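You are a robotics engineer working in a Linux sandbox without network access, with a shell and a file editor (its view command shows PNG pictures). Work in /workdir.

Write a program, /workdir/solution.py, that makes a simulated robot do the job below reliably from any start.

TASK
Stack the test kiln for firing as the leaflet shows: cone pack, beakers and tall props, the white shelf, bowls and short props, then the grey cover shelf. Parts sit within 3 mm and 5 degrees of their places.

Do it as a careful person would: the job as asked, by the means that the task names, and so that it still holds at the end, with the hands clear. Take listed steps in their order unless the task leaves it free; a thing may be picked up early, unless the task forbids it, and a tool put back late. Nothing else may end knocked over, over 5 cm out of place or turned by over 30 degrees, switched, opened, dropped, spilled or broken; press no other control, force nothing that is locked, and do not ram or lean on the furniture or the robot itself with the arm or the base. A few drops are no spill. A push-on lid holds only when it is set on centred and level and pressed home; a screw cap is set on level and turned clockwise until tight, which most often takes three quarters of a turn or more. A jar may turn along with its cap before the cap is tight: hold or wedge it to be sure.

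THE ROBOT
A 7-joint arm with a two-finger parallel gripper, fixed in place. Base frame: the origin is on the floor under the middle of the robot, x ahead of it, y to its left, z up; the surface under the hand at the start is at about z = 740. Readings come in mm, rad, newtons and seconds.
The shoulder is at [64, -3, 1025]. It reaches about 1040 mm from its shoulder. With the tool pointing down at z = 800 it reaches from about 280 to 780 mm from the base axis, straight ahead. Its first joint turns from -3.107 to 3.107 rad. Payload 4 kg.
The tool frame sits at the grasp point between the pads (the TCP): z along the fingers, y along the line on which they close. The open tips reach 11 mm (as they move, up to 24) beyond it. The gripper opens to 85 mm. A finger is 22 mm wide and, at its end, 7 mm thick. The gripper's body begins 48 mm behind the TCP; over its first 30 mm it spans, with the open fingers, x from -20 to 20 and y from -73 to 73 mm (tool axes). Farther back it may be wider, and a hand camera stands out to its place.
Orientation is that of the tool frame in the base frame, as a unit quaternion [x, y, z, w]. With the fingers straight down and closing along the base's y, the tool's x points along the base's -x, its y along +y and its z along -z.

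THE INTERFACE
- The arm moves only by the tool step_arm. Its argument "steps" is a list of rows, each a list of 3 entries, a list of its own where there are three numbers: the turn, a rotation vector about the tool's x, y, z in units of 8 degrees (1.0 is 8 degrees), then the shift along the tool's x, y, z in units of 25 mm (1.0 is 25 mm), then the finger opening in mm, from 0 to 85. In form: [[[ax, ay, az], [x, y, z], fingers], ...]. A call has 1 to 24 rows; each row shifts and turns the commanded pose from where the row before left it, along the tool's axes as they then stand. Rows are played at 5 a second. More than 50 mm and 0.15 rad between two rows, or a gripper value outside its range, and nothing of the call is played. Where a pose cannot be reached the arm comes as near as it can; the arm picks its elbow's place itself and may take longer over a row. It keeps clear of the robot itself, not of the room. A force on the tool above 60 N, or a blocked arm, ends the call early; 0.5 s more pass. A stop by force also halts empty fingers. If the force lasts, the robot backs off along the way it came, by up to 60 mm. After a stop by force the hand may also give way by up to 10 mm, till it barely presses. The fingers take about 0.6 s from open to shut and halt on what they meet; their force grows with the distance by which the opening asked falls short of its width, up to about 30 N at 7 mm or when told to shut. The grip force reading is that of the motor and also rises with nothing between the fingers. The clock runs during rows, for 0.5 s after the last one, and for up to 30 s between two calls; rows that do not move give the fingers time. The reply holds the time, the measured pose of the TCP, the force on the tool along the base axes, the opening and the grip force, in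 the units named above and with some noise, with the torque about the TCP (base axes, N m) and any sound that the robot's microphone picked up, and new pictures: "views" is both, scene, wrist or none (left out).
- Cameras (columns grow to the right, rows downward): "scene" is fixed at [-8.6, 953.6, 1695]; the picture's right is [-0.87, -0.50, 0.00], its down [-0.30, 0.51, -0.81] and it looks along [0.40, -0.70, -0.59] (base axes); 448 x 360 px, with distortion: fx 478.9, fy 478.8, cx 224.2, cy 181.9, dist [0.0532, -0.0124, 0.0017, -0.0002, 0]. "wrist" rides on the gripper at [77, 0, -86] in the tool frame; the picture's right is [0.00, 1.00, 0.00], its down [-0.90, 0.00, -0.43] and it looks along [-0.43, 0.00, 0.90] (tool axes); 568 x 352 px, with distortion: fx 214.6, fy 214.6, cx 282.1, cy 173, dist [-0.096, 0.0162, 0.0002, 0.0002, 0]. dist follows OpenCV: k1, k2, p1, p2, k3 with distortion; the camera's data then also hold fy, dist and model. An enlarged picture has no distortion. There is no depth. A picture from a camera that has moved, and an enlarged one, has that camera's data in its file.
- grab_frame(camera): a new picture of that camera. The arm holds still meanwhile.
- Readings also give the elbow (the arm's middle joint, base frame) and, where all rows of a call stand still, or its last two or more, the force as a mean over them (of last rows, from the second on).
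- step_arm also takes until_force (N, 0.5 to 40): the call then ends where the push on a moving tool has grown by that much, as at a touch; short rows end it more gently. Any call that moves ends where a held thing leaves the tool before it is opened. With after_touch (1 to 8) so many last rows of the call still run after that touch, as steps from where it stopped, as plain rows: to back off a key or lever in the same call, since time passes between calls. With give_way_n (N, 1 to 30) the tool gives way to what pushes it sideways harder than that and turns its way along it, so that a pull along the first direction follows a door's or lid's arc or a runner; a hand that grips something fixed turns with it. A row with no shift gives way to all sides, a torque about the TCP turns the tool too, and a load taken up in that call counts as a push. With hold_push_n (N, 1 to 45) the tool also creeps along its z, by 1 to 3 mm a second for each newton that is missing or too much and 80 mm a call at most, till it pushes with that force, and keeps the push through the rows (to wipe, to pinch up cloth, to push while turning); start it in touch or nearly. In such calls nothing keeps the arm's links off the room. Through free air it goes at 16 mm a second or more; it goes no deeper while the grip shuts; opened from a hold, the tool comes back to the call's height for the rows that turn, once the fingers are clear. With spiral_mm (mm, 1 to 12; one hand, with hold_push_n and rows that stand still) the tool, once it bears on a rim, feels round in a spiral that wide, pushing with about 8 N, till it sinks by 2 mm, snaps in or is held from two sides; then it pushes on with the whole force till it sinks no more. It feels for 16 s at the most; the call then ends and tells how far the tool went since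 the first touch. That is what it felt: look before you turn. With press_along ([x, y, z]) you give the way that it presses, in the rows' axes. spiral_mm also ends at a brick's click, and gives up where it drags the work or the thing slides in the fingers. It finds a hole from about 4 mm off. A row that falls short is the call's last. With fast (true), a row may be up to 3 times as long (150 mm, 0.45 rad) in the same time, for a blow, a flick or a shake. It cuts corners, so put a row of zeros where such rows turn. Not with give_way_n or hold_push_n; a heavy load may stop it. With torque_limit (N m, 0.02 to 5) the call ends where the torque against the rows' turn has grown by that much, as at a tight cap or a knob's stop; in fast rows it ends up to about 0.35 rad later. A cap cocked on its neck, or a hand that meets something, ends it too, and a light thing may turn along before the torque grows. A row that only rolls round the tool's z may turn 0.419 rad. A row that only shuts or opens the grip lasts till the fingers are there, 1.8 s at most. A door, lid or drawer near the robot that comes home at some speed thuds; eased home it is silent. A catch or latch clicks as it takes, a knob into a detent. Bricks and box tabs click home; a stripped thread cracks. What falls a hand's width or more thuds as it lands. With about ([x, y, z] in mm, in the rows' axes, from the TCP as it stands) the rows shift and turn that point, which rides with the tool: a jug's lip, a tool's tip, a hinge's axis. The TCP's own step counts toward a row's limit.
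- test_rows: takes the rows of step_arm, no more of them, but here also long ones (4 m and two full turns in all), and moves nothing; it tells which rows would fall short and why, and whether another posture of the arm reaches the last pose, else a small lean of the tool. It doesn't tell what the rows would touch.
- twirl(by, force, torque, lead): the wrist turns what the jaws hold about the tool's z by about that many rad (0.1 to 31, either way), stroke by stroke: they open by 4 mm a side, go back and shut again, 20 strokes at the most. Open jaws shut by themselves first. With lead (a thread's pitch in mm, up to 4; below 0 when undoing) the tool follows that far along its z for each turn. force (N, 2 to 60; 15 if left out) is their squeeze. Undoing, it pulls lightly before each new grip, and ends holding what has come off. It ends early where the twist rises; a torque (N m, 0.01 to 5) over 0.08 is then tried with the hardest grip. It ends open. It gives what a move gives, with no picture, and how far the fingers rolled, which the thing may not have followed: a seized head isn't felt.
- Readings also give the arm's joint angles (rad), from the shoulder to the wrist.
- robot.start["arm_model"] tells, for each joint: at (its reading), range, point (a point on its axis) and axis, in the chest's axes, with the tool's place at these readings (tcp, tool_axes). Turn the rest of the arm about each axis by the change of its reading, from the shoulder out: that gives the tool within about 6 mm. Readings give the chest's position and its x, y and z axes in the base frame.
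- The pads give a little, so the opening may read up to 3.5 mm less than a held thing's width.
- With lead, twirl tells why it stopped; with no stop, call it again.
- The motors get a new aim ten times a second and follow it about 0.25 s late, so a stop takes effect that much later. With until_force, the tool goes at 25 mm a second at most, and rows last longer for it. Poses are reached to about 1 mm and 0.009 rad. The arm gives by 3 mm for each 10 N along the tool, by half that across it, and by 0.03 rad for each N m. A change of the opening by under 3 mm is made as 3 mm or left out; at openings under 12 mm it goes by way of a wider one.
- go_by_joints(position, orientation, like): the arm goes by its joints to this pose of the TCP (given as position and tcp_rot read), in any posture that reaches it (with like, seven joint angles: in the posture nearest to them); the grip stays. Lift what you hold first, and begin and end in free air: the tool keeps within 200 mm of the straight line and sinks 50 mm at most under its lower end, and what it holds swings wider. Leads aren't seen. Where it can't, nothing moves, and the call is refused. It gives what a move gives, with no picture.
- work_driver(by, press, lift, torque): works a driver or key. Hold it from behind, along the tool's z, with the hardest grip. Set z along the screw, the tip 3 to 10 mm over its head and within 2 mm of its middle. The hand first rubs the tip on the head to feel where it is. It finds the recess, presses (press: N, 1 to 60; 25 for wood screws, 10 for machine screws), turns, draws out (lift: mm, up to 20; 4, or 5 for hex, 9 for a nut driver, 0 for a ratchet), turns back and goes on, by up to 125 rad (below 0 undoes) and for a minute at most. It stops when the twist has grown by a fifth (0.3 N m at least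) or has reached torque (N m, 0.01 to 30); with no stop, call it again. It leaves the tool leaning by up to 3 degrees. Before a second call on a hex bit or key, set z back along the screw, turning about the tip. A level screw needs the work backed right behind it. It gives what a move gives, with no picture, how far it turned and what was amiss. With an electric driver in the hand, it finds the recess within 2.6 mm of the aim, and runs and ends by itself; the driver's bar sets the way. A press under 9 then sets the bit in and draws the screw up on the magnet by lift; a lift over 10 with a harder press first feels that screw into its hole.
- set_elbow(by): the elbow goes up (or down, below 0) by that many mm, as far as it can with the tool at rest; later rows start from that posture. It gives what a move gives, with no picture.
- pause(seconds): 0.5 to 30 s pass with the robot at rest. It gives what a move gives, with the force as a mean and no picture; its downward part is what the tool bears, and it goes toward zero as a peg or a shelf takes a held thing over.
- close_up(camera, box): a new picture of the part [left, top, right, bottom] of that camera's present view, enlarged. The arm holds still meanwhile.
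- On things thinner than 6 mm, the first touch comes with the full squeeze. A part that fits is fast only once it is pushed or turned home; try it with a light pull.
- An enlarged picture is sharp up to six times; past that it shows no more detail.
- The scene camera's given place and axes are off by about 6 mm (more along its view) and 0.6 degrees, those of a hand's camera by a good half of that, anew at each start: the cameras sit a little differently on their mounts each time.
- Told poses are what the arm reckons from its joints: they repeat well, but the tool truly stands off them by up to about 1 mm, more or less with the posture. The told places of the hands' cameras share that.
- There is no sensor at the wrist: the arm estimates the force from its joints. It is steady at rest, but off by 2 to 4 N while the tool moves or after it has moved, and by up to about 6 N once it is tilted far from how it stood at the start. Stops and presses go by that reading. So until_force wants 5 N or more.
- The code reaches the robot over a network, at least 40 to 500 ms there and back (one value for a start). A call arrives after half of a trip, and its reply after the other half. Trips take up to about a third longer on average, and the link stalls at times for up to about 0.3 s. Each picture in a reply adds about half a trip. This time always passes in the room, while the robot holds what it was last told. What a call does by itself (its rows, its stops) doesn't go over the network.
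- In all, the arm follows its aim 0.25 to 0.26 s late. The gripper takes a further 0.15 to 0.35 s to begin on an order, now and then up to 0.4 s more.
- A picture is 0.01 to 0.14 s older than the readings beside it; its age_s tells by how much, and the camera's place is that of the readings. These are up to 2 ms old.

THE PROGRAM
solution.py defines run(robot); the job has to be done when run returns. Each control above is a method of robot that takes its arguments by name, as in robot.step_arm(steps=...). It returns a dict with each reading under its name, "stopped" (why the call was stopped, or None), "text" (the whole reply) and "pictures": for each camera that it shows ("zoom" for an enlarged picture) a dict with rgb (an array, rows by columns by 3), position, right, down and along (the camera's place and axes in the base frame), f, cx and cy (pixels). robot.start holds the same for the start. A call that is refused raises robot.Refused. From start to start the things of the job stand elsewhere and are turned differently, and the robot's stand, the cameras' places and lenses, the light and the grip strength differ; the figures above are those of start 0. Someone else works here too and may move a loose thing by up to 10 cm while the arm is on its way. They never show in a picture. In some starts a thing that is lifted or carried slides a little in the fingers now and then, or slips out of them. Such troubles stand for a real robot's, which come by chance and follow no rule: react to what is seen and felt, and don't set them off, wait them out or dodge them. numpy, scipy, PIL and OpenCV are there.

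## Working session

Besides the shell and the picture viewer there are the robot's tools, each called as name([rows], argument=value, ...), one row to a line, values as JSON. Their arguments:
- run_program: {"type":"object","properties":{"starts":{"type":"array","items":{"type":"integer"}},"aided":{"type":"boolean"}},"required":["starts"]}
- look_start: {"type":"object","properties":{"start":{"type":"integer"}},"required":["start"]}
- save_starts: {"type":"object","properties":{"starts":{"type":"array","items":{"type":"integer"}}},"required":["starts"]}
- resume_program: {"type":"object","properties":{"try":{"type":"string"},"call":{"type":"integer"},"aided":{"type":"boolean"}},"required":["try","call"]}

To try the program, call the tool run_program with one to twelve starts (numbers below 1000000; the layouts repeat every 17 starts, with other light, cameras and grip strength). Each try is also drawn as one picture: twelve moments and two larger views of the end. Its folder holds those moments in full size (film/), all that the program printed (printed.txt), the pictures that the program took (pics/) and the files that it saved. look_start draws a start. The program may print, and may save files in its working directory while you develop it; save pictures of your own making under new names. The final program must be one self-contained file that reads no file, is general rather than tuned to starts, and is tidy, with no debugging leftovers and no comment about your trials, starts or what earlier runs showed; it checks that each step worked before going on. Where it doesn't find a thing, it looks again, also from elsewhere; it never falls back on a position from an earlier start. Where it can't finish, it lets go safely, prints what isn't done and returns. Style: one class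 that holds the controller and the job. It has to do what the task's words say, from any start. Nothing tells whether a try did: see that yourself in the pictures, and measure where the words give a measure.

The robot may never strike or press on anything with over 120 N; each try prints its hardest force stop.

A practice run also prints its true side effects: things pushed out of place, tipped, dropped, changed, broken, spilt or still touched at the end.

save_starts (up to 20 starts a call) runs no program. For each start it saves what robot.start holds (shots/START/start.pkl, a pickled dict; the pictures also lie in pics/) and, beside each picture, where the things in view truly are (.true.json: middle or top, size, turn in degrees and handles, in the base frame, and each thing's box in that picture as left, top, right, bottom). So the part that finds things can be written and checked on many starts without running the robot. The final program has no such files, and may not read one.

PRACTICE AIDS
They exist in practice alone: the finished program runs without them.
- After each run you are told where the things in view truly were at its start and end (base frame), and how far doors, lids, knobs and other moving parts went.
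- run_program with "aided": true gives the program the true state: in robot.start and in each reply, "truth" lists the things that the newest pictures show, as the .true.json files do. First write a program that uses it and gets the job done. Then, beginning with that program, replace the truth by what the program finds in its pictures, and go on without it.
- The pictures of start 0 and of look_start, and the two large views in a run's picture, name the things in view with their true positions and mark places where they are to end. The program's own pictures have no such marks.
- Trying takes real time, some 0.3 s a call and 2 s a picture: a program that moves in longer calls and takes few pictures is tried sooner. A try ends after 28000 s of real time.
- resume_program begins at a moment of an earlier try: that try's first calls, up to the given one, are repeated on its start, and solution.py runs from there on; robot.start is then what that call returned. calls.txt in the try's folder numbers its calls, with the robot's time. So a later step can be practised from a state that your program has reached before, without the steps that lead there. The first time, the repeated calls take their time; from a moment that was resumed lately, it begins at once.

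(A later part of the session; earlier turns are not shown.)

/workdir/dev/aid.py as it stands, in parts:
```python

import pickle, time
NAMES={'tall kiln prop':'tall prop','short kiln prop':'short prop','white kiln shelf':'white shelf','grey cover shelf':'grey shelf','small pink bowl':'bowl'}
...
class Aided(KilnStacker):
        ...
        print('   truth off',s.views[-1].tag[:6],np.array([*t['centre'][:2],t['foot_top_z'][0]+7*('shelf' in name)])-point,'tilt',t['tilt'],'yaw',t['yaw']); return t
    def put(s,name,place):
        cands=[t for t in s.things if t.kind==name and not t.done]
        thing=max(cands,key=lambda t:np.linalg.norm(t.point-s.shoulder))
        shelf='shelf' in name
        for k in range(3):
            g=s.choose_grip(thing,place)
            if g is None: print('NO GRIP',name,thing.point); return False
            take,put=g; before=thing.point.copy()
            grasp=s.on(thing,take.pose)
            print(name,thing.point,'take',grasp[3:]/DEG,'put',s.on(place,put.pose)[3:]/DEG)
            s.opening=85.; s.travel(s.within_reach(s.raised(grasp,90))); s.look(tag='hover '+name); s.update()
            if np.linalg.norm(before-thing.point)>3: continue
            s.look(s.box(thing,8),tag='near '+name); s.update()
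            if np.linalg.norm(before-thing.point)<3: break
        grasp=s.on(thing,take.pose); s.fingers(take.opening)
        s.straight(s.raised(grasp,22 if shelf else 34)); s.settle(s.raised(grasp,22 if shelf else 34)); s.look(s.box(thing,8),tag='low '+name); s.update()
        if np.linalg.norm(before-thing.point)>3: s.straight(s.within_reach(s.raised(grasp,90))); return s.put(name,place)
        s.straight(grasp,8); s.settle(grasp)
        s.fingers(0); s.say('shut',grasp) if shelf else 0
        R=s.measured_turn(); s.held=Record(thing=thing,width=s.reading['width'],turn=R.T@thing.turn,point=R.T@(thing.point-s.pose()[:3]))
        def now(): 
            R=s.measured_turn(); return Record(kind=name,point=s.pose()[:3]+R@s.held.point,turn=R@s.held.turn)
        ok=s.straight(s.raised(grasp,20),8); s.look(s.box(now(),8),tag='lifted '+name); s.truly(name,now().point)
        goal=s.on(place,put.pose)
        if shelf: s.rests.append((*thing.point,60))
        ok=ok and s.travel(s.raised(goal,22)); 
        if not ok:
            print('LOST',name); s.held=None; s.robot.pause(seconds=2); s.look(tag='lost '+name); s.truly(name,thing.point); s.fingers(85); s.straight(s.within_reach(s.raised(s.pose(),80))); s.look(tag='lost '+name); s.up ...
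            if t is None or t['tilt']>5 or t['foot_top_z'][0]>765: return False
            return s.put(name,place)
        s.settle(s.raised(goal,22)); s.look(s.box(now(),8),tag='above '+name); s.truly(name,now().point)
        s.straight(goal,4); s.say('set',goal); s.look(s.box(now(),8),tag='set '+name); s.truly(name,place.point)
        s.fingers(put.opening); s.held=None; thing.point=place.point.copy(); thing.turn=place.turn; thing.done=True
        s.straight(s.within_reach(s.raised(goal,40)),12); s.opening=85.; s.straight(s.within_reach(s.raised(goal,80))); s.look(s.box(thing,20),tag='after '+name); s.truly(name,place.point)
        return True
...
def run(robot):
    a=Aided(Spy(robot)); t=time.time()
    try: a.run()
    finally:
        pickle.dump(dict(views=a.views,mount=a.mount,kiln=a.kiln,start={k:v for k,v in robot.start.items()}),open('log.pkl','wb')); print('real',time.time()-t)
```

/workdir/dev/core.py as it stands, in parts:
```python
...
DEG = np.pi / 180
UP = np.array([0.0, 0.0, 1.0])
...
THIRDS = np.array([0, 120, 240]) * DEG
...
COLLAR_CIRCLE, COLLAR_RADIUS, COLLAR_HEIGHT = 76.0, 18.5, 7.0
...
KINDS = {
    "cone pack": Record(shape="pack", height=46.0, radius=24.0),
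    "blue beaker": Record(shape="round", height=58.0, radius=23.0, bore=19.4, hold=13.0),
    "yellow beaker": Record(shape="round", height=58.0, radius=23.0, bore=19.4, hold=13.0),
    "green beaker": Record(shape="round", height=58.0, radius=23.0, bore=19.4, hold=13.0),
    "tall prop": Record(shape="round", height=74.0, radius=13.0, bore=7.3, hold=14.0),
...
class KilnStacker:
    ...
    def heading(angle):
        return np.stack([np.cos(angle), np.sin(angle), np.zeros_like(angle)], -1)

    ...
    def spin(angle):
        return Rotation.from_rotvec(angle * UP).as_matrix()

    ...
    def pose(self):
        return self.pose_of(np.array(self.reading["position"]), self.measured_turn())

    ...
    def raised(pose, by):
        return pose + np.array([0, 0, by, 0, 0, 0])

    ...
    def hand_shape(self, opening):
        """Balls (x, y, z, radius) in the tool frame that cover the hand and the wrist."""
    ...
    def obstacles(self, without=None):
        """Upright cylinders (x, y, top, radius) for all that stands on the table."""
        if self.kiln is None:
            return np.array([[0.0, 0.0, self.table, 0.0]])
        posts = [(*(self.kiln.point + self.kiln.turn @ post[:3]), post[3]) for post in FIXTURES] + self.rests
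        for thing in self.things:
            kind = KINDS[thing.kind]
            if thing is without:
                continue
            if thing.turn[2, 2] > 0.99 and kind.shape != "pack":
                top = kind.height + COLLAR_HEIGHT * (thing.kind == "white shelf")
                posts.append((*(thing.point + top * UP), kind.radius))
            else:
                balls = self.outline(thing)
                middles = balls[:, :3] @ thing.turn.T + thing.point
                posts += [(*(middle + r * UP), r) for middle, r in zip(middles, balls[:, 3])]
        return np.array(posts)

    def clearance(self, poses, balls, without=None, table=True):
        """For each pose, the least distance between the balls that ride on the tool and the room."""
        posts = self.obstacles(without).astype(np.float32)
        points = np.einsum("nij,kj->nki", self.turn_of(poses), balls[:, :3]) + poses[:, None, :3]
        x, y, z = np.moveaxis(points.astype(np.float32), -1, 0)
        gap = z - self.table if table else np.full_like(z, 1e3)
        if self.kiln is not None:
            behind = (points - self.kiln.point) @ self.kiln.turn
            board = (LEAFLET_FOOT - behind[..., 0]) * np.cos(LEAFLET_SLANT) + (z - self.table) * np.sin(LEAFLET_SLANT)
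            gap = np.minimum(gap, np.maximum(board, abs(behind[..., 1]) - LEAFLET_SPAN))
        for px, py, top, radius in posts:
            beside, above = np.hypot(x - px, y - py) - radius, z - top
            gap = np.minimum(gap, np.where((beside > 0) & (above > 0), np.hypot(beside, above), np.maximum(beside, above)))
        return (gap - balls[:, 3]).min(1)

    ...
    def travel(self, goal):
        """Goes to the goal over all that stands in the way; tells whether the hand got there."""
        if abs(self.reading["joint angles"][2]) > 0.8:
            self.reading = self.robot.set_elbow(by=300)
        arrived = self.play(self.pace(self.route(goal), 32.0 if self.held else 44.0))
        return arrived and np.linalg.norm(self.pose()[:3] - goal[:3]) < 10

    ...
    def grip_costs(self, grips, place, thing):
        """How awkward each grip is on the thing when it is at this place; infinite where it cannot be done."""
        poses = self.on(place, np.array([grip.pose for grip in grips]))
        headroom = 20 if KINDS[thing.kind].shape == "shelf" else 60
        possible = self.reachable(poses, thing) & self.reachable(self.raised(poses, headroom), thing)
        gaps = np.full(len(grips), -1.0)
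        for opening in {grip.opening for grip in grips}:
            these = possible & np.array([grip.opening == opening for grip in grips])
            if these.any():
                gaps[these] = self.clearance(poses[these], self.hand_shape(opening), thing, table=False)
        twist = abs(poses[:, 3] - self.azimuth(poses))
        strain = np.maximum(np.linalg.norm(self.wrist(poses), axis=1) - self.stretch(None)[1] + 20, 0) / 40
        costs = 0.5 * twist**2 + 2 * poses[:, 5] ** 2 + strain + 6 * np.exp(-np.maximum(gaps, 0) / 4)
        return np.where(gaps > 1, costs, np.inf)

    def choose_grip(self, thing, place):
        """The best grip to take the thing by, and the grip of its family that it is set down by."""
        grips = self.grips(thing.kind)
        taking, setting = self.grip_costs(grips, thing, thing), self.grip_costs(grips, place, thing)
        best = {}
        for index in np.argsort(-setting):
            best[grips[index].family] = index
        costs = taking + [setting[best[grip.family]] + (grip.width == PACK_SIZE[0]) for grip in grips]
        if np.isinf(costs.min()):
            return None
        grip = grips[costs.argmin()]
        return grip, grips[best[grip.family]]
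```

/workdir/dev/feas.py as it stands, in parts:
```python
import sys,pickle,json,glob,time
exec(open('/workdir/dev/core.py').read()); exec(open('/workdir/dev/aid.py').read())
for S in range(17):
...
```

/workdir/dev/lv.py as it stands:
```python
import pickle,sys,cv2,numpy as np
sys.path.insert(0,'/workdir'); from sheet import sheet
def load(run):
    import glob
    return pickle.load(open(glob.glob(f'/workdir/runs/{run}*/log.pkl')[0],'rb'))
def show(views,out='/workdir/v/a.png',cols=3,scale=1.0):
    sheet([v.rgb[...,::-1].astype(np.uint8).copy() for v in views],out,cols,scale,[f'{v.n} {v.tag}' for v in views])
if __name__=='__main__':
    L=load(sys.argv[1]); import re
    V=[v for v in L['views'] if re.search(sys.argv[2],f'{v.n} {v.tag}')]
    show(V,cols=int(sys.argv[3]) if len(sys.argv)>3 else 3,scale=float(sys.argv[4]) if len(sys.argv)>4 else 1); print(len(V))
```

```bash
cd /workdir && python3 - <<'E'
s=open('dev/core.py').read()
s=s.replace('''        grip = grips[costs.argmin()]
        return grip, grips[best[grip.family]]
''','''        grip = grips[costs.argmin()]
        return Record(taking=grip, setting=grips[best[grip.family]], cost=costs.min())

    def spare_place(self, thing, place):
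        """A spot on the open table from which the thing is easily taken to its place."""
        posts = self.obstacles(thing)
        spots = np.vstack([self.shoulder + reach * self.heading(np.arange(-70, 71, 5) * DEG) for reach in (400, 450, 500, 550)])
        spots[:, 2] = self.table
        spots = spots[(spots[:, 0] > 290) & (abs(spots[:, 1] - self.kiln.point[1]) < 560)]
        room = (np.linalg.norm(spots[:, None, :2] - posts[:, :2], axis=-1) - posts[:, 3]).min(1) - KINDS[thing.kind].radius
        merit = np.minimum(room, 70) - 0.03 * np.linalg.norm(spots - thing.point, axis=1)
        yaws = np.arange(0, 360, 20) * DEG if KINDS[thing.kind].shape == "pack" else [0.0]
        for index in np.argsort(-merit)[:8]:
            options = []
            for yaw in yaws:
                spot = Record(point=spots[index], turn=self.spin(yaw))
                there, onward = self.choose_grip(thing, spot), self.choose_grip(thing, place, spot)
                if there and onward and room[index] > 15:
                    options.append((there.cost + onward.cost, spot))
            if options:
                return min(options, key=lambda option: option[0])[1]
        return None

    def gets_boxed_in(self, thing, place):
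        """Whether the stack, by the time the part is due, would leave the hand too little room at it."""
        top = max(place.point[2] - self.kiln.point[2], 0) + KINDS["short prop" if place.point[2] > self.kiln.point[2] + 10 else "tall prop"].height
        stack = (*(self.kiln.point + top * UP), KINDS["white shelf"].radius)
        grips = self.grips(thing.kind)
        now = self.grip_costs(grips, thing, thing).min()
        self.rests.append(stack)
        later = self.grip_costs(grips, thing, thing).min()
        self.rests.pop()
        return later > now + 1.2
''')
s=s.replace('''    def choose_grip(self, thing, place):''','''    def choose_grip(self, thing, place, origin=None):''')
s=s.replace("self.grip_costs(grips, thing, thing), self.grip_costs(grips, place, thing)","self.grip_costs(grips, origin or thing, thing), self.grip_costs(grips, place, thing)")
open('dev/core.py','w').write(s)
s=open('dev/feas.py').read()
a=s.index("    out=[]")
s=s[:a]+'''    out=[]; t0=time.time()
    def aside(t,p):
        sp=s.spare_place(t,p)
        if sp is None: out.append('NOSPARE '+t.kind); return
        g=s.choose_grip(t,sp); out.append(f'[aside {t.kind} {t.point[:2]} {g.taking.pose[5]/DEG:.0f} cost {g.cost:.1f}]'); t.point,t.turn=sp.point,sp.turn
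    for n,p in dict(jobs[1:-1]).items():
        for t in s.things:
            if t.kind==n and 'shelf' not in n and s.gets_boxed_in(t,p): aside(t,p)
    for n,p in jobs:
        c=[t for t in s.things if t.kind==n and not t.done]
        if not c: out.append('-'); continue
        t=max(c,key=lambda t:np.linalg.norm(t.point-s.shoulder)); g=s.choose_grip(t,p)
        if g is None: aside(t,p); g=s.choose_grip(t,p)
        out.append('NONE '+n+str(t.point) if g is None else '%d(%.1f)'%(round(g.taking.pose[5]/DEG),g.cost)); t.point,t.turn,t.done=p.point,p.turn,True
    print(S,ky,' '.join(out),round(time.time()-t0,1))
'''
open('dev/feas.py','w').write(s)
E
python3 dev/feas.py
```

```text
0 -80 [aside short prop [ 795. -144.] 10 cost 0.3] 0(4.1) 0(0.0) 0(0.0) 0(0.0) 0(0.1) 0(0.1) 0(0.0) 10(0.2) 0(0.8) 0(0.8) 0(1.7) 0(0.1) 0(0.1) 0(0.1) 20(0.6) 1.5
1 50 25(5.4) 0(0.0) 0(0.1) 0(0.2) 15(0.4) 0(0.0) 0(0.1) 10(0.2) 0(0.8) 0(1.3) 0(0.9) 5(0.3) 0(0.1) 0(0.2) 10(0.2) 1.4
2 120 -5(2.7) 0(0.0) 0(0.0) 0(1.1) 0(0.1) 0(0.0) 0(0.1) 25(0.9) 5(1.5) 0(0.9) 5(1.4) 0(0.1) 0(0.1) 0(0.2) 7(0.1) 1.4
3 -180 - 0(0.0) 0(0.1) 0(0.0) 10(0.2) 0(0.1) 0(0.0) 2(0.1) 0(0.8) 0(0.8) 0(0.8) 5(0.5) 0(0.1) - 18(0.8) 1.0
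4 -70 0(4.0) 0(0.0) 0(0.1) 0(0.0) 5(0.1) 0(0.1) 0(0.1) 2(0.1) 20(2.3) 0(0.8) 0(0.8) 15(0.5) 0(0.1) 0(0.1) 12(0.3) 1.2
5 -280 [aside short prop [ 836. -341.] 25 cost 1.2] 0(4.2) 0(0.0) 0(0.3) 5(0.0) 5(0.1) 0(0.2) 0(0.0) 5(0.2) 0(0.8) 10(1.9) 0(0.8) 20(1.0) 5(0.1) 0(0.1) 35(1.8) 1.3
6 70 0(4.3) 0(0.0) 0(0.0) 0(0.1) 20(0.6) 15(0.5) 0(0.1) 20(0.6) 0(0.8) 0(1.1) -5(1.0) 5(0.2) 0(0.2) 0(0.1) 2(0.0) 1.2
7 -180 [aside tall prop [ 809. -202.] 15 cost 0.4] [aside cone pack [ 601. -322.] 30 cost 9.9] 0(3.4) 0(0.0) 0(0.1) 0(0.0) 0(0.5) 0(0.1) 0(0.0) 5(0.1) 0(0.8) 0(1.1) 0(0.8) 30(1.6) 5(0.1) 0(0.1) 28(1.1) 1.7
8 -180 0(3.3) 0(0.0) 0(0.1) 5(0.3) 0(0.1) 0(0.2) 0(0.0) 2(0.1) 30(3.7) 5(1.2) 0(0.9) 5(0.2) 0(0.1) 0(0.1) 22(1.1) 1.2
9 20 [aside short prop [478.  14.] 5 cost 0.1] -10(4.9) 0(0.0) 0(0.0) 0(0.0) 15(0.4) 0(0.1) 0(0.1) 2(0.3) 10(1.5) 0(1.0) 0(0.8) 0(0.1) 0(0.1) 0(0.1) 12(0.2) 1.4
10 -280 5(5.0) 0(0.0) 0(0.2) 5(0.0) 15(0.6) 0(0.1) 0(0.0) 2(0.2) 0(0.8) 5(1.6) 0(0.8) 35(2.2) 5(0.1) 0(0.1) 20(0.7) 1.2
11 -180 0(2.6) -5(0.2) 0(0.1) 0(0.0) 10(0.3) 0(0.1) 0(0.0) 2(0.2) 20(2.3) 10(1.3) 0(0.8) 5(0.2) 0(0.1) 5(0.3) 25(0.9) 1.3
12 20 [aside short prop [793.  33.] 5 cost 2.9] -5(3.0) 0(0.0) 5(0.1) 0(0.0) 0(0.0) 0(0.1) 0(0.1) 18(0.5) 5(1.0) 0(1.5) 0(0.8) 0(0.1) 0(0.1) 0(0.1) 12(0.3) 1.4
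13 120 [aside short prop [790. 123.] 5 cost 4.6] 0(4.5) 0(0.0) -5(0.3) 0(0.1) 10(0.2) 0(0.4) 0(0.1) 25(0.9) 0(0.8) 0(0.8) 0(0.8) 0(0.1) 0(0.1) 0(0.1) 2(0.0) 1.5
14 20 -10(3.5) 0(0.0) 0(0.1) 5(0.3) 5(0.1) 0(0.1) 0(0.1) 18(0.5) 0(0.8) 0(0.8) 0(0.8) 0(0.1) 0(0.1) - 12(0.3) 1.2
15 -180 [aside bowl [ 794. -140.] 10 cost 2.5] - 0(0.2) 0(0.0) 0(0.0) 0(0.1) 0(0.1) 0(0.0) 5(0.1) 20(2.3) 0(0.9) 0(0.8) 5(0.2) 0(0.2) -5(0.8) 25(0.9) 1.2
16 120 [aside tall prop [797. 106.] 10 cost 0.3] [aside cone pack [ 684. -378.] 30 cost 5.3] 0(3.6) 0(0.0) 0(0.0) 0(0.1) 10(0.2) 0(0.0) 0(0.1) 20(0.5) 0(0.8) 0(0.8) -5(1.0) 0(0.1) 0(0.1) 0(0.1) 2(0.1) 1.7
```

```bash
cd /workdir && python3 - <<'E'
s=open('dev/core.py').read()
s=s.replace('''                top = kind.height + COLLAR_HEIGHT * (thing.kind == "white shelf")
                posts.append((*(thing.point + top * UP), kind.radius))
''','''                posts.append((*(thing.point + kind.height * UP), kind.radius))
                if thing.kind == "white shelf":
                    collars = thing.point + COLLAR_CIRCLE * self.heading(THIRDS) @ thing.turn.T
                    posts += [(*(collar + (kind.height + COLLAR_HEIGHT) * UP), COLLAR_RADIUS) for collar in collars]
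''')
s=s.replace('''    def clearance(self, poses, balls, without=None, table=True):
        """For each pose, the least distance between the balls that ride on the tool and the room."""
        posts = self.obstacles(without).astype(np.float32)
''','''    def clearance(self, poses, balls, without=None, ground=None):
        """For each pose, the least distance between the balls that ride on the tool and the room,
        or that part of the room which rises above the given ground."""
        posts = self.obstacles(without).astype(np.float32)
        if ground is not None:
            posts = posts[posts[:, 2] > ground + 2.5]
''')
s=s.replace("gap = z - self.table if table else np.full_like(z, 1e3)","gap = z - self.table if ground is None else np.full_like(z, 1e3)")
s=s.replace("self.hand_shape(opening), thing, table=False)","self.hand_shape(opening), thing, place.point[2])")
open('dev/core.py','w').write(s)
s=open('dev/aid.py').read()
s=s.replace('''    def put(s,name,place):
        cands=[t for t in s.things if t.kind==name and not t.done]
        thing=max(cands,key=lambda t:np.linalg.norm(t.point-s.shoulder))
''','''    def aside(s,thing,place):
        sp=s.spare_place(thing,place); print('ASIDE',thing.kind,sp and sp.point)
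        ok=sp is not None and s.put(thing,sp,False); thing.done=False; return ok
    def put(s,thing,place,may=True):
        name=thing.kind
''')
s=s.replace('''            if g is None: print('NO GRIP',name,thing.point); return False
            take,put=g;''','''            if g is None and may: return s.aside(thing,place) and s.put(thing,place,False)
            if g is None: print('NO GRIP',name,thing.point); return False
            take,put=g.taking,g.setting;''')
s=s.replace("return s.put(name,place)","return s.put(thing,place)")
s=s.replace('''        for n,p in jobs:
            if not s.put(n,p): break
''','''        for n,p in dict(jobs[1:-1]).items():
            for t in s.things:
                if t.kind==n and 'shelf' not in n and s.gets_boxed_in(t,p): s.aside(t,p)
        for n,p in jobs:
            cands=[t for t in s.things if t.kind==n and not t.done]
            if not cands: print('NOT FOUND',n); break
            if not s.put(max(cands,key=lambda t:np.linalg.norm(t.point-s.shoulder)),p): break
''')
s=s.replace('''        if not ok:
            print('LOST',name);''','''        if not ok and s.reading['width']>s.held.width-4 and 'blocked' in (s.reading['stopped'] or ''): ok=s.travel(s.raised(goal,22))
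        if not ok:
            print('LOST',name);''')
s=s.replace("print('real',time.time()-t)","print('real',time.time()-t); sys.stdout.flush(); os.dup2(os.open('/dev/null',os.O_WRONLY),2)")
s=s.replace("import pickle, time","import pickle, time, sys, os, builtins\nLOG=open('log.txt','w')\ndef print(*a): builtins.print(*a,file=LOG,flush=True)")
s=s.replace("; sys.stdout.flush(); os.dup2(os.open('/dev/null',os.O_WRONLY),2)","")
open('dev/aid.py','w').write(s)
E
python3 dev/feas.py | cut -c1-200 | head -8; rm -f log.txt; cat dev/core.py dev/aid.py > solution.py
```

```text
(no output)
```

run_program(starts=[1,2,3,7,13,16], aided=true)

```text
start 1: the program ran to its end; ended at 457 s after 316 calls; force stops 0; side effects: none; picture: runs/012_start1/film.png
truly, at the start (base frame, mm): tall kiln prop middle [844.0, 91.0, 777.0], turned 141.0 degrees; tall kiln prop middle [473.0, 334.0, 777.0], turned -158.0 degrees; tall kiln prop middle [601.0, 428.0, 777.0], turned 78.0 degrees; short kiln prop middle [496.0, -208.0, 765.0], turned -71.0 degrees; short kiln prop middle [652.0, -382.0, 765.0], turned -148.0 degrees; short kiln prop middle [438.0, 18.0, 765.0], turned -92.0 degrees; white kiln shelf middle [740.0, 281.0, 774.0], turned -79.0 degrees; grey cover shelf middle [763.0, -194.0, 771.0], turned -88.0 degrees; blue beaker middle [577.0, 275.0, 769.0], turned 113.0 degrees; small pink bowl middle [625.0, -134.0, 756.0], turned -98.0 degrees; green beaker middle [485.0, 123.0, 769.0], turned -20.0 degrees; small pink bowl middle [541.0, -146.0, 756.0], turned 3.0 degrees; yellow beaker middle [461.0, 408.0, 769.0], turned 109.0 degrees; small pink bowl middle [574.0, -349.0, 756.0], turned 83.0 degrees; cone pack middle [495.0, -263.0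, 763.0], turned 19.0 degrees
truly, at the end (base frame, mm): tall kiln prop middle [602.0, 5.0, 837.0], turned 148.0 degrees; tall kiln prop middle [602.0, 137.0, 837.0], turned 59.0 degrees; short kiln prop middle [602.0, 137.0, 908.0], turned -39.0 degrees; white kiln shelf middle [640.0, 71.0, 878.0], turned -90.0 degrees; grey cover shelf middle [642.0, 71.0, 934.0], turned -90.0 degrees; blue beaker middle [577.0, 72.0, 829.0], turned 100.0 degrees; green beaker middle [672.0, 16.0, 829.0], turned -20.0 degrees; small pink bowl middle [673.0, 130.0, 899.0], turned 0.0 degrees; yellow beaker middle [671.0, 126.0, 829.0], turned 70.0 degrees; small pink bowl middle [572.0, 70.0, 899.0], turned 120.0 degrees; cone pack middle [640.0, 71.0, 823.0], turned -90.0 degrees

start 2: the program ran to its end; ended at 449 s after 311 calls; force stops 0; side effects: none; picture: runs/012_start2/film.png
truly, at the start (base frame, mm): tall kiln prop middle [410.0, 295.0, 777.0], turned 157.0 degrees; tall kiln prop middle [496.0, 389.0, 777.0], turned 127.0 degrees; tall kiln prop middle [604.0, 366.0, 777.0], turned 179.0 degrees; short kiln prop middle [521.0, -34.0, 765.0], turned 110.0 degrees; short kiln prop middle [629.0, -165.0, 765.0], turned 142.0 degrees; short kiln prop middle [632.0, -304.0, 765.0], turned 162.0 degrees; white kiln shelf middle [756.0, 390.0, 774.0], turned -89.0 degrees; grey cover shelf middle [765.0, -145.0, 771.0], turned -90.0 degrees; blue beaker middle [485.0, 275.0, 769.0], turned 139.0 degrees; small pink bowl middle [805.0, 36.0, 756.0], turned -106.0 degrees; green beaker middle [598.0, 269.0, 769.0], turned -25.0 degrees; small pink bowl middle [466.0, 186.0, 756.0], turned 29.0 degrees; yellow beaker middle [363.0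, 470.0, 769.0], turned 163.0 degrees; small pink bowl middle [588.0, -235.0, 756.0], turned -150.0 degrees; cone pack middle [359.0, -113.0, 763.0], turned -81.0 degrees
truly, at the end (base frame, mm): tall kiln prop middle [603.0, 185.0, 837.0], turned 119.0 degrees; short kiln prop middle [603.0, 185.0, 908.0], turned 169.0 degrees; white kiln shelf middle [641.0, 120.0, 878.0], turned -90.0 degrees; grey cover shelf middle [640.0, 119.0, 934.0], turned -90.0 degrees; blue beaker middle [577.0, 119.0, 829.0], turned 120.0 degrees; small pink bowl middle [571.0, 120.0, 899.0], turned -80.0 degrees; green beaker middle [672.0, 65.0, 829.0], turned -141.0 degrees; small pink bowl middle [675.0, 179.0, 899.0], turned 10.0 degrees; yellow beaker middle [674.0, 175.0, 829.0], turned 129.0 degrees; small pink bowl middle [675.0, 60.0, 899.0], turned -139.0 degrees; cone pack middle [641.0, 119.0, 823.0], turned -90.0 degrees

start 3: the program ran to its end; ended at 439 s after 317 calls; force stops 0; side effects: none; picture: runs/012_start3/film.png
truly, at the start (base frame, mm): tall kiln prop middle [802.0, -115.0, 777.0], turned 72.0 degrees; tall kiln prop middle [471.0, 150.0, 777.0], turned 129.0 degrees; tall kiln prop middle [526.0, 66.0, 777.0], turned 77.0 degrees; short kiln prop middle [602.0, -361.0, 765.0], turned 70.0 degrees; short kiln prop middle [414.0, -402.0, 765.0], turned -175.0 degrees; white kiln shelf middle [749.0, 35.0, 774.0], turned -97.0 degrees; grey cover shelf middle [744.0, -432.0, 771.0], turned -88.0 degrees; blue beaker middle [431.0, -140.0, 769.0], turned 69.0 degrees; small pink bowl middle [538.0, -374.0, 756.0], turned 103.0 degrees; green beaker middle [510.0, 253.0, 769.0], turned 120.0 degrees; small pink bowl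 middle [402.0, -260.0, 756.0], turned -92.0 degrees; yellow beaker middle [505.0, -12.0, 769.0], turned 124.0 degrees; small pink bowl middle [499.0, -468.0, 756.0], turned 117.0 degrees; shelf rest middle [749.0, 35.0, 755.0], turned -97.0 degrees
truly, at the end (base frame, mm): tall kiln prop middle [601.0, -114.0, 837.0], turned 50.0 degrees; short kiln prop middle [600.0, -114.0, 908.0], turned -1.0 degrees; white kiln shelf middle [639.0, -180.0, 878.0], turned -90.0 degrees; grey cover shelf middle [638.0, -179.0, 934.0], turned -90.0 degrees; blue beaker middle [575.0, -180.0, 829.0], turned 70.0 degrees; small pink bowl middle [672.0, -239.0, 899.0], turned 101.0 degrees; green beaker middle [670.0, -235.0, 829.0], turned 70.0 degrees; small pink bowl middle [674.0, -120.0, 899.0], turned -60.0 degrees; yellow beaker middle [671.0, -125.0, 829.0], turned 111.0 degrees; small pink bowl middle [570.0, -179.0, 899.0], turned 140.0 degrees

start 7: the program ran to its end; ended at 498 s after 357 calls; force stops 0; side effects: none; picture: runs/012_start7/film.png
truly, at the start (base frame, mm): tall kiln prop middle [624.0, -8.0, 777.0], turned 59.0 degrees; tall kiln prop middle [578.0, 49.0, 777.0], turned 129.0 degrees; tall kiln prop middle [809.0, -202.0, 777.0], turned 174.0 degrees; short kiln prop middle [506.0, -471.0, 765.0], turned -117.0 degrees; short kiln prop middle [674.0, -625.0, 765.0], turned -36.0 degrees; short kiln prop middle [504.0, -579.0, 765.0], turned -23.0 degrees; white kiln shelf middle [765.0, 85.0, 774.0], turned -90.0 degrees; grey cover shelf middle [734.0, -456.0, 771.0], turned -98.0 degrees; blue beaker middle [450.0, 48.0, 769.0], turned -28.0 degrees; small pink bowl middle [436.0, -175.0, 756.0], turned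 166.0 degrees; green beaker middle [522.0, -24.0, 769.0], turned -169.0 degrees; small pink bowl middle [525.0, -345.0, 756.0], turned -7.0 degrees; yellow beaker middle [426.0, 163.0, 769.0], turned 12.0 degrees; small pink bowl middle [440.0, -449.0, 756.0], turned -114.0 degrees; cone pack middle [601.0, -322.0, 763.0], turned 179.0 degrees; shelf rest middle [765.0, 85.0, 755.0], turned -90.0 degrees
truly, at the end (base frame, mm): tall kiln prop middle [602.0, -115.0, 837.0], turned 99.0 degrees; short kiln prop middle [604.0, -114.0, 908.0], turned 22.0 degrees; white kiln shelf middle [641.0, -180.0, 878.0], turned -90.0 degrees; grey cover shelf middle [642.0, -180.0, 934.0], turned -90.0 degrees; blue beaker middle [577.0, -180.0, 829.0], turned -50.0 degrees; small pink bowl middle [675.0, -121.0, 899.0], turned -170.0 degrees; green beaker middle [673.0, -236.0, 829.0], turned 169.0 degrees; small pink bowl middle [675.0, -239.0, 899.0], turned 41.0 degrees; yellow beaker middle [672.0, -125.0, 829.0], turned 0.0 degrees; small pink bowl middle [572.0, -180.0, 899.0], turned -91.0 degrees

start 13: the program ran to its end; ended at 427 s after 296 calls; force stops 0; side effects: none; picture: runs/012_start13/film.png
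truly, at the start (base frame, mm): tall kiln prop middle [606.0, 286.0, 777.0], turned 69.0 degrees; tall kiln prop middle [433.0, 261.0, 777.0], turned 168.0 degrees; tall kiln prop middle [604.0, 493.0, 777.0], turned -27.0 degrees; short kiln prop middle [428.0, -190.0, 765.0], turned -99.0 degrees; short kiln prop middle [790.0, 123.0, 765.0], turned 58.0 degrees; short kiln prop middle [531.0, -80.0, 765.0], turned -151.0 degrees; white kiln shelf middle [760.0, 398.0, 774.0], turned -86.0 degrees; grey cover shelf middle [741.0, -108.0, 771.0], turned -95.0 degrees; blue beaker middle [505.0, 345.0, 769.0], turned -92.0 degrees; small pink bowl middle [474.0, -65.0, 756.0], turned 0.0 degrees; green beaker middle [451.0, 61.0, 769.0], turned 97.0 degrees; small pink bowl middle [565.0, -387.0, 756.0], turned 118.0 degrees; yellow beaker middle [586.0, 347.0, 769.0], turned -168.0 degrees; small pink bowl middle [588.0, -234.0, 756.0], turned -162.0 degrees; cone pack middle [685.0, -281.0, 763.0], turned 68.0 degrees
truly, at the end (base frame, mm): tall kiln prop middle [601.0, 185.0, 837.0], turned 20.0 degrees; tall kiln prop middle [601.0, 53.0, 837.0], turned 130.0 degrees; short kiln prop middle [428.0, -190.0, 765.0], turned -99.0 degrees; short kiln prop middle [716.0, 119.0, 908.0], turned 70.0 degrees; short kiln prop middle [575.0, -27.0, 752.0], turned 117.0 degrees; white kiln shelf middle [640.0, 120.0, 878.0], turned -90.0 degrees; grey cover shelf middle [741.0, -108.0, 771.0], turned -95.0 degrees; blue beaker middle [576.0, 119.0, 829.0], turned -120.0 degrees; small pink bowl middle [674.0, 178.0, 899.0], turned 10.0 degrees; green beaker middle [672.0, 64.0, 829.0], turned 80.0 degrees; small pink bowl middle [571.0, 118.0, 899.0], turned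 175.0 degrees; yellow beaker middle [670.0, 174.0, 829.0], turned 150.0 degrees; small pink bowl middle [674.0, 60.0, 899.0], turned -130.0 degrees; cone pack middle [640.0, 119.0, 823.0], turned -90.0 degrees

start 16: the program ran to its end; ended at 673 s after 358 calls; force stops 0; side effects: none; picture: runs/012_start16/film.png
truly, at the start (base frame, mm): tall kiln prop middle [578.0, -98.0, 777.0], turned -26.0 degrees; tall kiln prop middle [797.0, 106.0, 777.0], turned 52.0 degrees; tall kiln prop middle [534.0, 567.0, 777.0], turned -148.0 degrees; short kiln prop middle [656.0, -275.0, 765.0], turned 75.0 degrees; short kiln prop middle [414.0, 44.0, 765.0], turned 151.0 degrees; short kiln prop middle [577.0, -249.0, 765.0], turned -84.0 degrees; white kiln shelf middle [706.0, 449.0, 774.0], turned -56.0 degrees; grey cover shelf middle [743.0, -117.0, 771.0], turned -92.0 degrees; blue beaker middle [508.0, 445.0, 769.0], turned -50.0 degrees; small pink bowl middle [360.0, -38.0, 756.0], turned -2.0 degrees; green beaker middle [414.0, 228.0, 769.0], turned 2.0 degrees; small pink bowl middle [490.0, -97.0, 756.0], turned 139.0 degrees; yellow beaker middle [428.0, 345.0, 769.0], turned -107.0 degrees; small pink bowl middle [472.0, -202.0, 756.0], turned -107.0 degrees; cone pack middle [684.0, -378.0, 763.0], turned 71.0 degrees; shelf rest middle [743.0, -117.0, 755.0], turned -92.0 degrees
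truly, at the end (base frame, mm): tall kiln prop middle [601.0, 186.0, 837.0], turned 10.0 degrees; short kiln prop middle [601.0, 187.0, 908.0], turned -40.0 degrees; white kiln shelf middle [639.0, 121.0, 878.0], turned -90.0 degrees; grey cover shelf middle [639.0, 121.0, 934.0], turned -90.0 degrees; blue beaker middle [576.0, 121.0, 829.0], turned -74.0 degrees; small pink bowl middle [674.0, 181.0, 899.0], turned 0.0 degrees; green beaker middle [671.0, 66.0, 829.0], turned -41.0 degrees; small pink bowl middle [674.0, 61.0, 899.0], turned 160.0 degrees; yellow beaker middle [673.0, 176.0, 829.0], turned -124.0 degrees; small pink bowl middle [571.0, 122.0, 899.0], turned -56.0 degrees
```

```bash
cd /workdir && cat > dev/tr.py <<'E'
import sys,re,glob
for d in sorted(glob.glob(f'/workdir/runs/{sys.argv[1]}*')):
    print('==',d); cur=''
    for l in open(d+'/log.txt'):
        l=l.rstrip()
        if not l.startswith(' '): cur=l
        bad=any(k in l for k in('MOVED','LOST','call','NO ','NOT','not seen','real'))
        m=re.search(r'truth off .*\[(.*)\] tilt (\d+)',l)
        if m and (max(abs(float(x)) for x in m[1].split())>2.5 or int(m[2])>1): bad=True
        if bad: print(cur[:12],'|',l[:230])
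E
python3 dev/tr.py 012
```

```text
== /workdir/runs/012_start1
blue beaker  |    call 49 set_elbow 82.4 None ['out of reach, approached as far as the arm can: row 1'] [640.1, 80.8, 909.5] [0.543, 0.892, 0.443, 1.058, 0.089, 1.351, -1.829] 85.2
tall prop [4 |    truth off lifted [  1.26  -1.23 -17.21] tilt 0 yaw -160.0
tall prop [4 |    truth off above  [ -0.11  -1.11 -17.31] tilt 0 yaw 149.0
tall prop [4 |    truth off set ta [ 1.69 -0.73 -0.01] tilt 3 yaw 148.0
real 456.313 | real 456.3138084411621
== /workdir/runs/012_start13
cone pack [  |    truth off above  [-0.6  -0.68 -6.1 ] tilt 0 yaw -90.0
tall prop [6 |    truth off above  [-0.06  0.24 -3.1 ] tilt 0 yaw 20.0
short prop [ |    call 289 step_arm 417.1 stopped in row 5: the held thing left the tool; the commanded pose is now the measured one ['stopped in row 5: the held thing left the tool; the commanded pose is now the measured one'] [530.4, -79.6, 92
LOST short p | LOST short prop
LOST short p |    truth off lost s [44. 53. -5.] tilt 90 yaw 117.0
LOST short p |    MOVED short prop [531. -80. 740.] -> [575. -27. 735.] 90
LOST short p |    truth off lost s [0. 0. 0.] tilt 90 yaw 117.0
real 411.590 | real 411.5906307697296
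== /workdir/runs/012_start16
cone pack [  |    truth off above  [ 0.24 -0.09 -1.98] tilt 3 yaw 100.0
cone pack [  |    truth off set co [ 0.68 -0.47  0.45] tilt 2 yaw 100.0
yellow beake |    truth off lifted [  0.5   0.  -17.9] tilt 1 yaw -103.0
yellow beake |    truth off above  [  0.04  -0.58 -17.8 ] tilt 1 yaw -126.0
grey shelf [ |    truth off above  [-0.13 -0.08 -7.54] tilt 3 yaw -90.0
real 605.588 | real 605.5883824825287
== /workdir/runs/012_start2
real 455.004 | real 455.00463938713074
== /workdir/runs/012_start3
real 422.571 | real 422.5712854862213
== /workdir/runs/012_start7
cone pack [  |    truth off above  [-2.32  0.47 -0.28] tilt 2 yaw -22.0
cone pack [  |    call 72 set_elbow 117.2 None ['out of reach, approached as far as the arm can: row 1'] [321.0, -359.9, 847.4] [-0.286, 0.569, 0.436, 2.068, 0.635, 0.468, -1.843] 84.7
real 486.273 | real 486.27336287498474
```

```bash
cd /workdir && tail -22 runs/012_start13/log.txt | cut -c1-420; grep -n -A8 '^cone pack' runs/012_start7/log.txt runs/012_start16/log.txt | cut -c1-200;  grep -A8 '^grey' runs/012_start16/log.txt | cut -c1-200; python3 dev/lv.py 012_start13 '^2(8[3-9]|9.) ' 3 1
```

```text
   truth off set bo [0.13 0.22 0.15] tilt 0 yaw -130.0
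   truth off after  [0.13 0.22 0.15] tilt 0 yaw -130.0
bowl [474. -65. 740.] take [-10.   0.  -0.] put [-0.  0. -0.]
   truth off lifted [ 0.47 -0.46  0.3 ] tilt 0 yaw 0.0
   truth off above  [-0.41  0.09 -0.2 ] tilt 0 yaw 10.0
  set      n=253 t=368.7 w=45.1 F=[-1.2, -0.4, 2.4] J3=0.126 err=[ 0.12 -0.2   0.92 -0.11 -0.23  0.  ]
   truth off set bo [ 0.12 -0.6   0.15] tilt 1 yaw 10.0
   truth off after  [ 0.12 -0.6   0.15] tilt 0 yaw 10.0
short prop [413. 422. 740.] take [50.  0. -0.] put [10.  0. -0.]
   truth off lifted [-0.37  0.88 -0.1 ] tilt 0 yaw 109.0
   truth off above  [0.55 0.95 0.5 ] tilt 0 yaw 69.0
  set      n=273 t=397.3 w=25.9 F=[0.9, -2.9, 0.1] J3=0.075 err=[ 0.03 -0.49  0.52 -0.01  0.12 -0.1 ]
   truth off set sh [ 0.43 -0.19  1.15] tilt 0 yaw 69.0
   truth off after  [ 0.43 -0.19  0.15] tilt 0 yaw 70.0
short prop [531. -80. 740.] take [-11.   0.  -0.] put [20.  0. -0.]
   truth off lifted [ 0.36  0.49 -0.2 ] tilt 0 yaw -152.0
   call 289 step_arm 417.1 stopped in row 5: the held thing left the tool; the commanded pose is now the measured one ['stopped in row 5: the held thing left the tool; the commanded pose is now the measured one'] [530.4, -79.6, 922.9] [-0.059, 0.508, 0.171, 1.602, -0.099, 1.033, 0.075] 0.0
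LOST short prop
   truth off lost s [44. 53. -5.] tilt 90 yaw 117.0
   MOVED short prop [531. -80. 740.] -> [575. -27. 735.] 90
   truth off lost s [0. 0. 0.] tilt 90 yaw 117.0
real 411.5906307697296
runs/012_start7/log.txt:11:cone pack [ 601. -322.  740.] take [89.  0. 30.] put [-110.    0.   30.]
runs/012_start7/log.txt-12-   truth off lifted [ 2.27  0.07 -0.68] tilt 1 yaw 177.0
runs/012_start7/log.txt-13-   truth off above  [-2.32  0.47 -0.28] tilt 2 yaw -22.0
runs/012_start7/log.txt-14-  set      n=66 t=107.4 w=44.5 F=[0.9, 5.0, 3.3] J3=1.037 err=[ 0.36 -0.34  1.9  -0.21  0.14  0.2 ]
runs/012_start7/log.txt-15-   truth off set co [-1.01 -2.28 -0.63] tilt 1 yaw -22.0
runs/012_start7/log.txt-16-   truth off after  [-1.01 -2.28 -0.63] tilt 0 yaw -22.0
runs/012_start7/log.txt:17:cone pack [ 318.01 -368.72  740.63] take [-20.   0.  -0.] put [-90.04   0.    -0.  ]
runs/012_start7/log.txt-18-   call 72 set_elbow 117.2 None ['out of reach, approached as far as the arm can: row 1'] [321.0, -359.9, 847.4] [-0.286, 0.569, 0.436, 2.068, 0.635, 0.468, -1.843] 84.7
runs/012_start7/log.txt-19-   truth off lifted [-0.   -0.58  0.09] tilt 0 yaw -22.0
runs/012_start7/log.txt-20-   truth off above  [-0.51 -0.81 -0.4 ] tilt 1 yaw -90.0
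runs/012_start7/log.txt-21-  set      n=85 t=137.4 w=20.1 F=[0.5, 1.4, 0.2] J3=-0.284 err=[ 0.7  -0.09 -0.17  0.36  0.08  0.24]
runs/012_start7/log.txt-22-   truth off set co [ 0.9  -0.89 -0.63] tilt 0 yaw -90.0
runs/012_start7/log.txt-23-   truth off after  [ 0.9  -0.89 -0.63] tilt 0 yaw -90.0
runs/012_start7/log.txt-24-blue beaker [450.  48. 740.] take [ 2.  0. -0.] put [-20.04   0.    -0.  ]
runs/012_start7/log.txt-25-   truth off lifted [ 0.6 -0.1 -0.4] tilt 0 yaw -28.0
--
runs/012_start16/log.txt:11:cone pack [ 684. -378.  740.] take [-19.   0.  30.] put [10.  0. 30.]
runs/012_start16/log.txt-12-   truth off lifted [-0.1  0.1  0.1] tilt 0 yaw 71.0
runs/012_start16/log.txt-13-   truth off above  [ 0.24 -0.09 -1.98] tilt 3 yaw 100.0
runs/012_start16/log.txt-14-  set      n=63 t=130.1 w=43.9 F=[0.1, 0.1, 5.0] J3=-0.674 err=[ 0.32 -0.38  2.67  0.1   0.01  0.14]
runs/012_start16/log.txt-15-   truth off set co [ 0.68 -0.47  0.45] tilt 2 yaw 100.0
runs/012_start16/log.txt-16-   truth off after  [-0.32 -0.47  0.45] tilt 0 yaw 100.0
runs/012_start16/log.txt:17:cone pack [ 481.32 -353.53  739.55] take [-80.   0.  -0.] put [90.  0. -0.]
runs/012_start16/log.txt-18-   truth off lifted [ 0.16 -0.14 -0.4 ] tilt 1 yaw 100.0
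runs/012_start16/log.txt-19-   truth off above  [-0.5   1.08 -0.6 ] tilt 1 yaw -90.0
runs/012_start16/log.txt-20-  set      n=83 t=168.6 w=20.0 F=[1.3, -0.3, 1.3] J3=-0.503 err=[-0.68 -0.01  0.41  0.16 -0.08  0.08]
runs/012_start16/log.txt-21-   truth off set co [-0.78  1.09  0.45] tilt 1 yaw -90.0
runs/012_start16/log.txt-22-   truth off after  [-0.78  0.09  0.45] tilt 0 yaw -90.0
runs/012_start16/log.txt-23-blue beaker [508. 445. 740.] take [40.  0. -0.] put [10.  0. -0.]
runs/012_start16/log.txt-24-   truth off lifted [-0.96  0.43 -0.  ] tilt 1 yaw -49.0
runs/012_start16/log.txt-25-   truth off above  [-0.43  0.74 -0.5 ] tilt 1 yaw -74.0
grey shelf [ 743. -117.  770.] take [-2.   0.   2.5] put [0.  0.  2.5]
  shut     n=345 t=648.5 w=16.1 F=[1.5, -0.3, 0.8] J3=-0.148 err=[-0.18 -0.57  0.49  0.17  0.04  0.02]
   truth off lifted [-0.7  -0.92 -0.33] tilt 0 yaw -92.0
   truth off above  [-0.13 -0.08 -7.54] tilt 3 yaw -90.0
  set      n=351 t=661.0 w=16.1 F=[2.8, -0.3, 2.9] J3=-0.201 err=[ 0.13 -0.32  2.44  0.34 -0.01 -0.44]
   truth off set gr [-0.78  0.09  0.45] tilt 0 yaw -90.0
   truth off after  [-0.78  0.09  0.45] tilt 0 yaw -90.0
real 605.5883824825287
5
```

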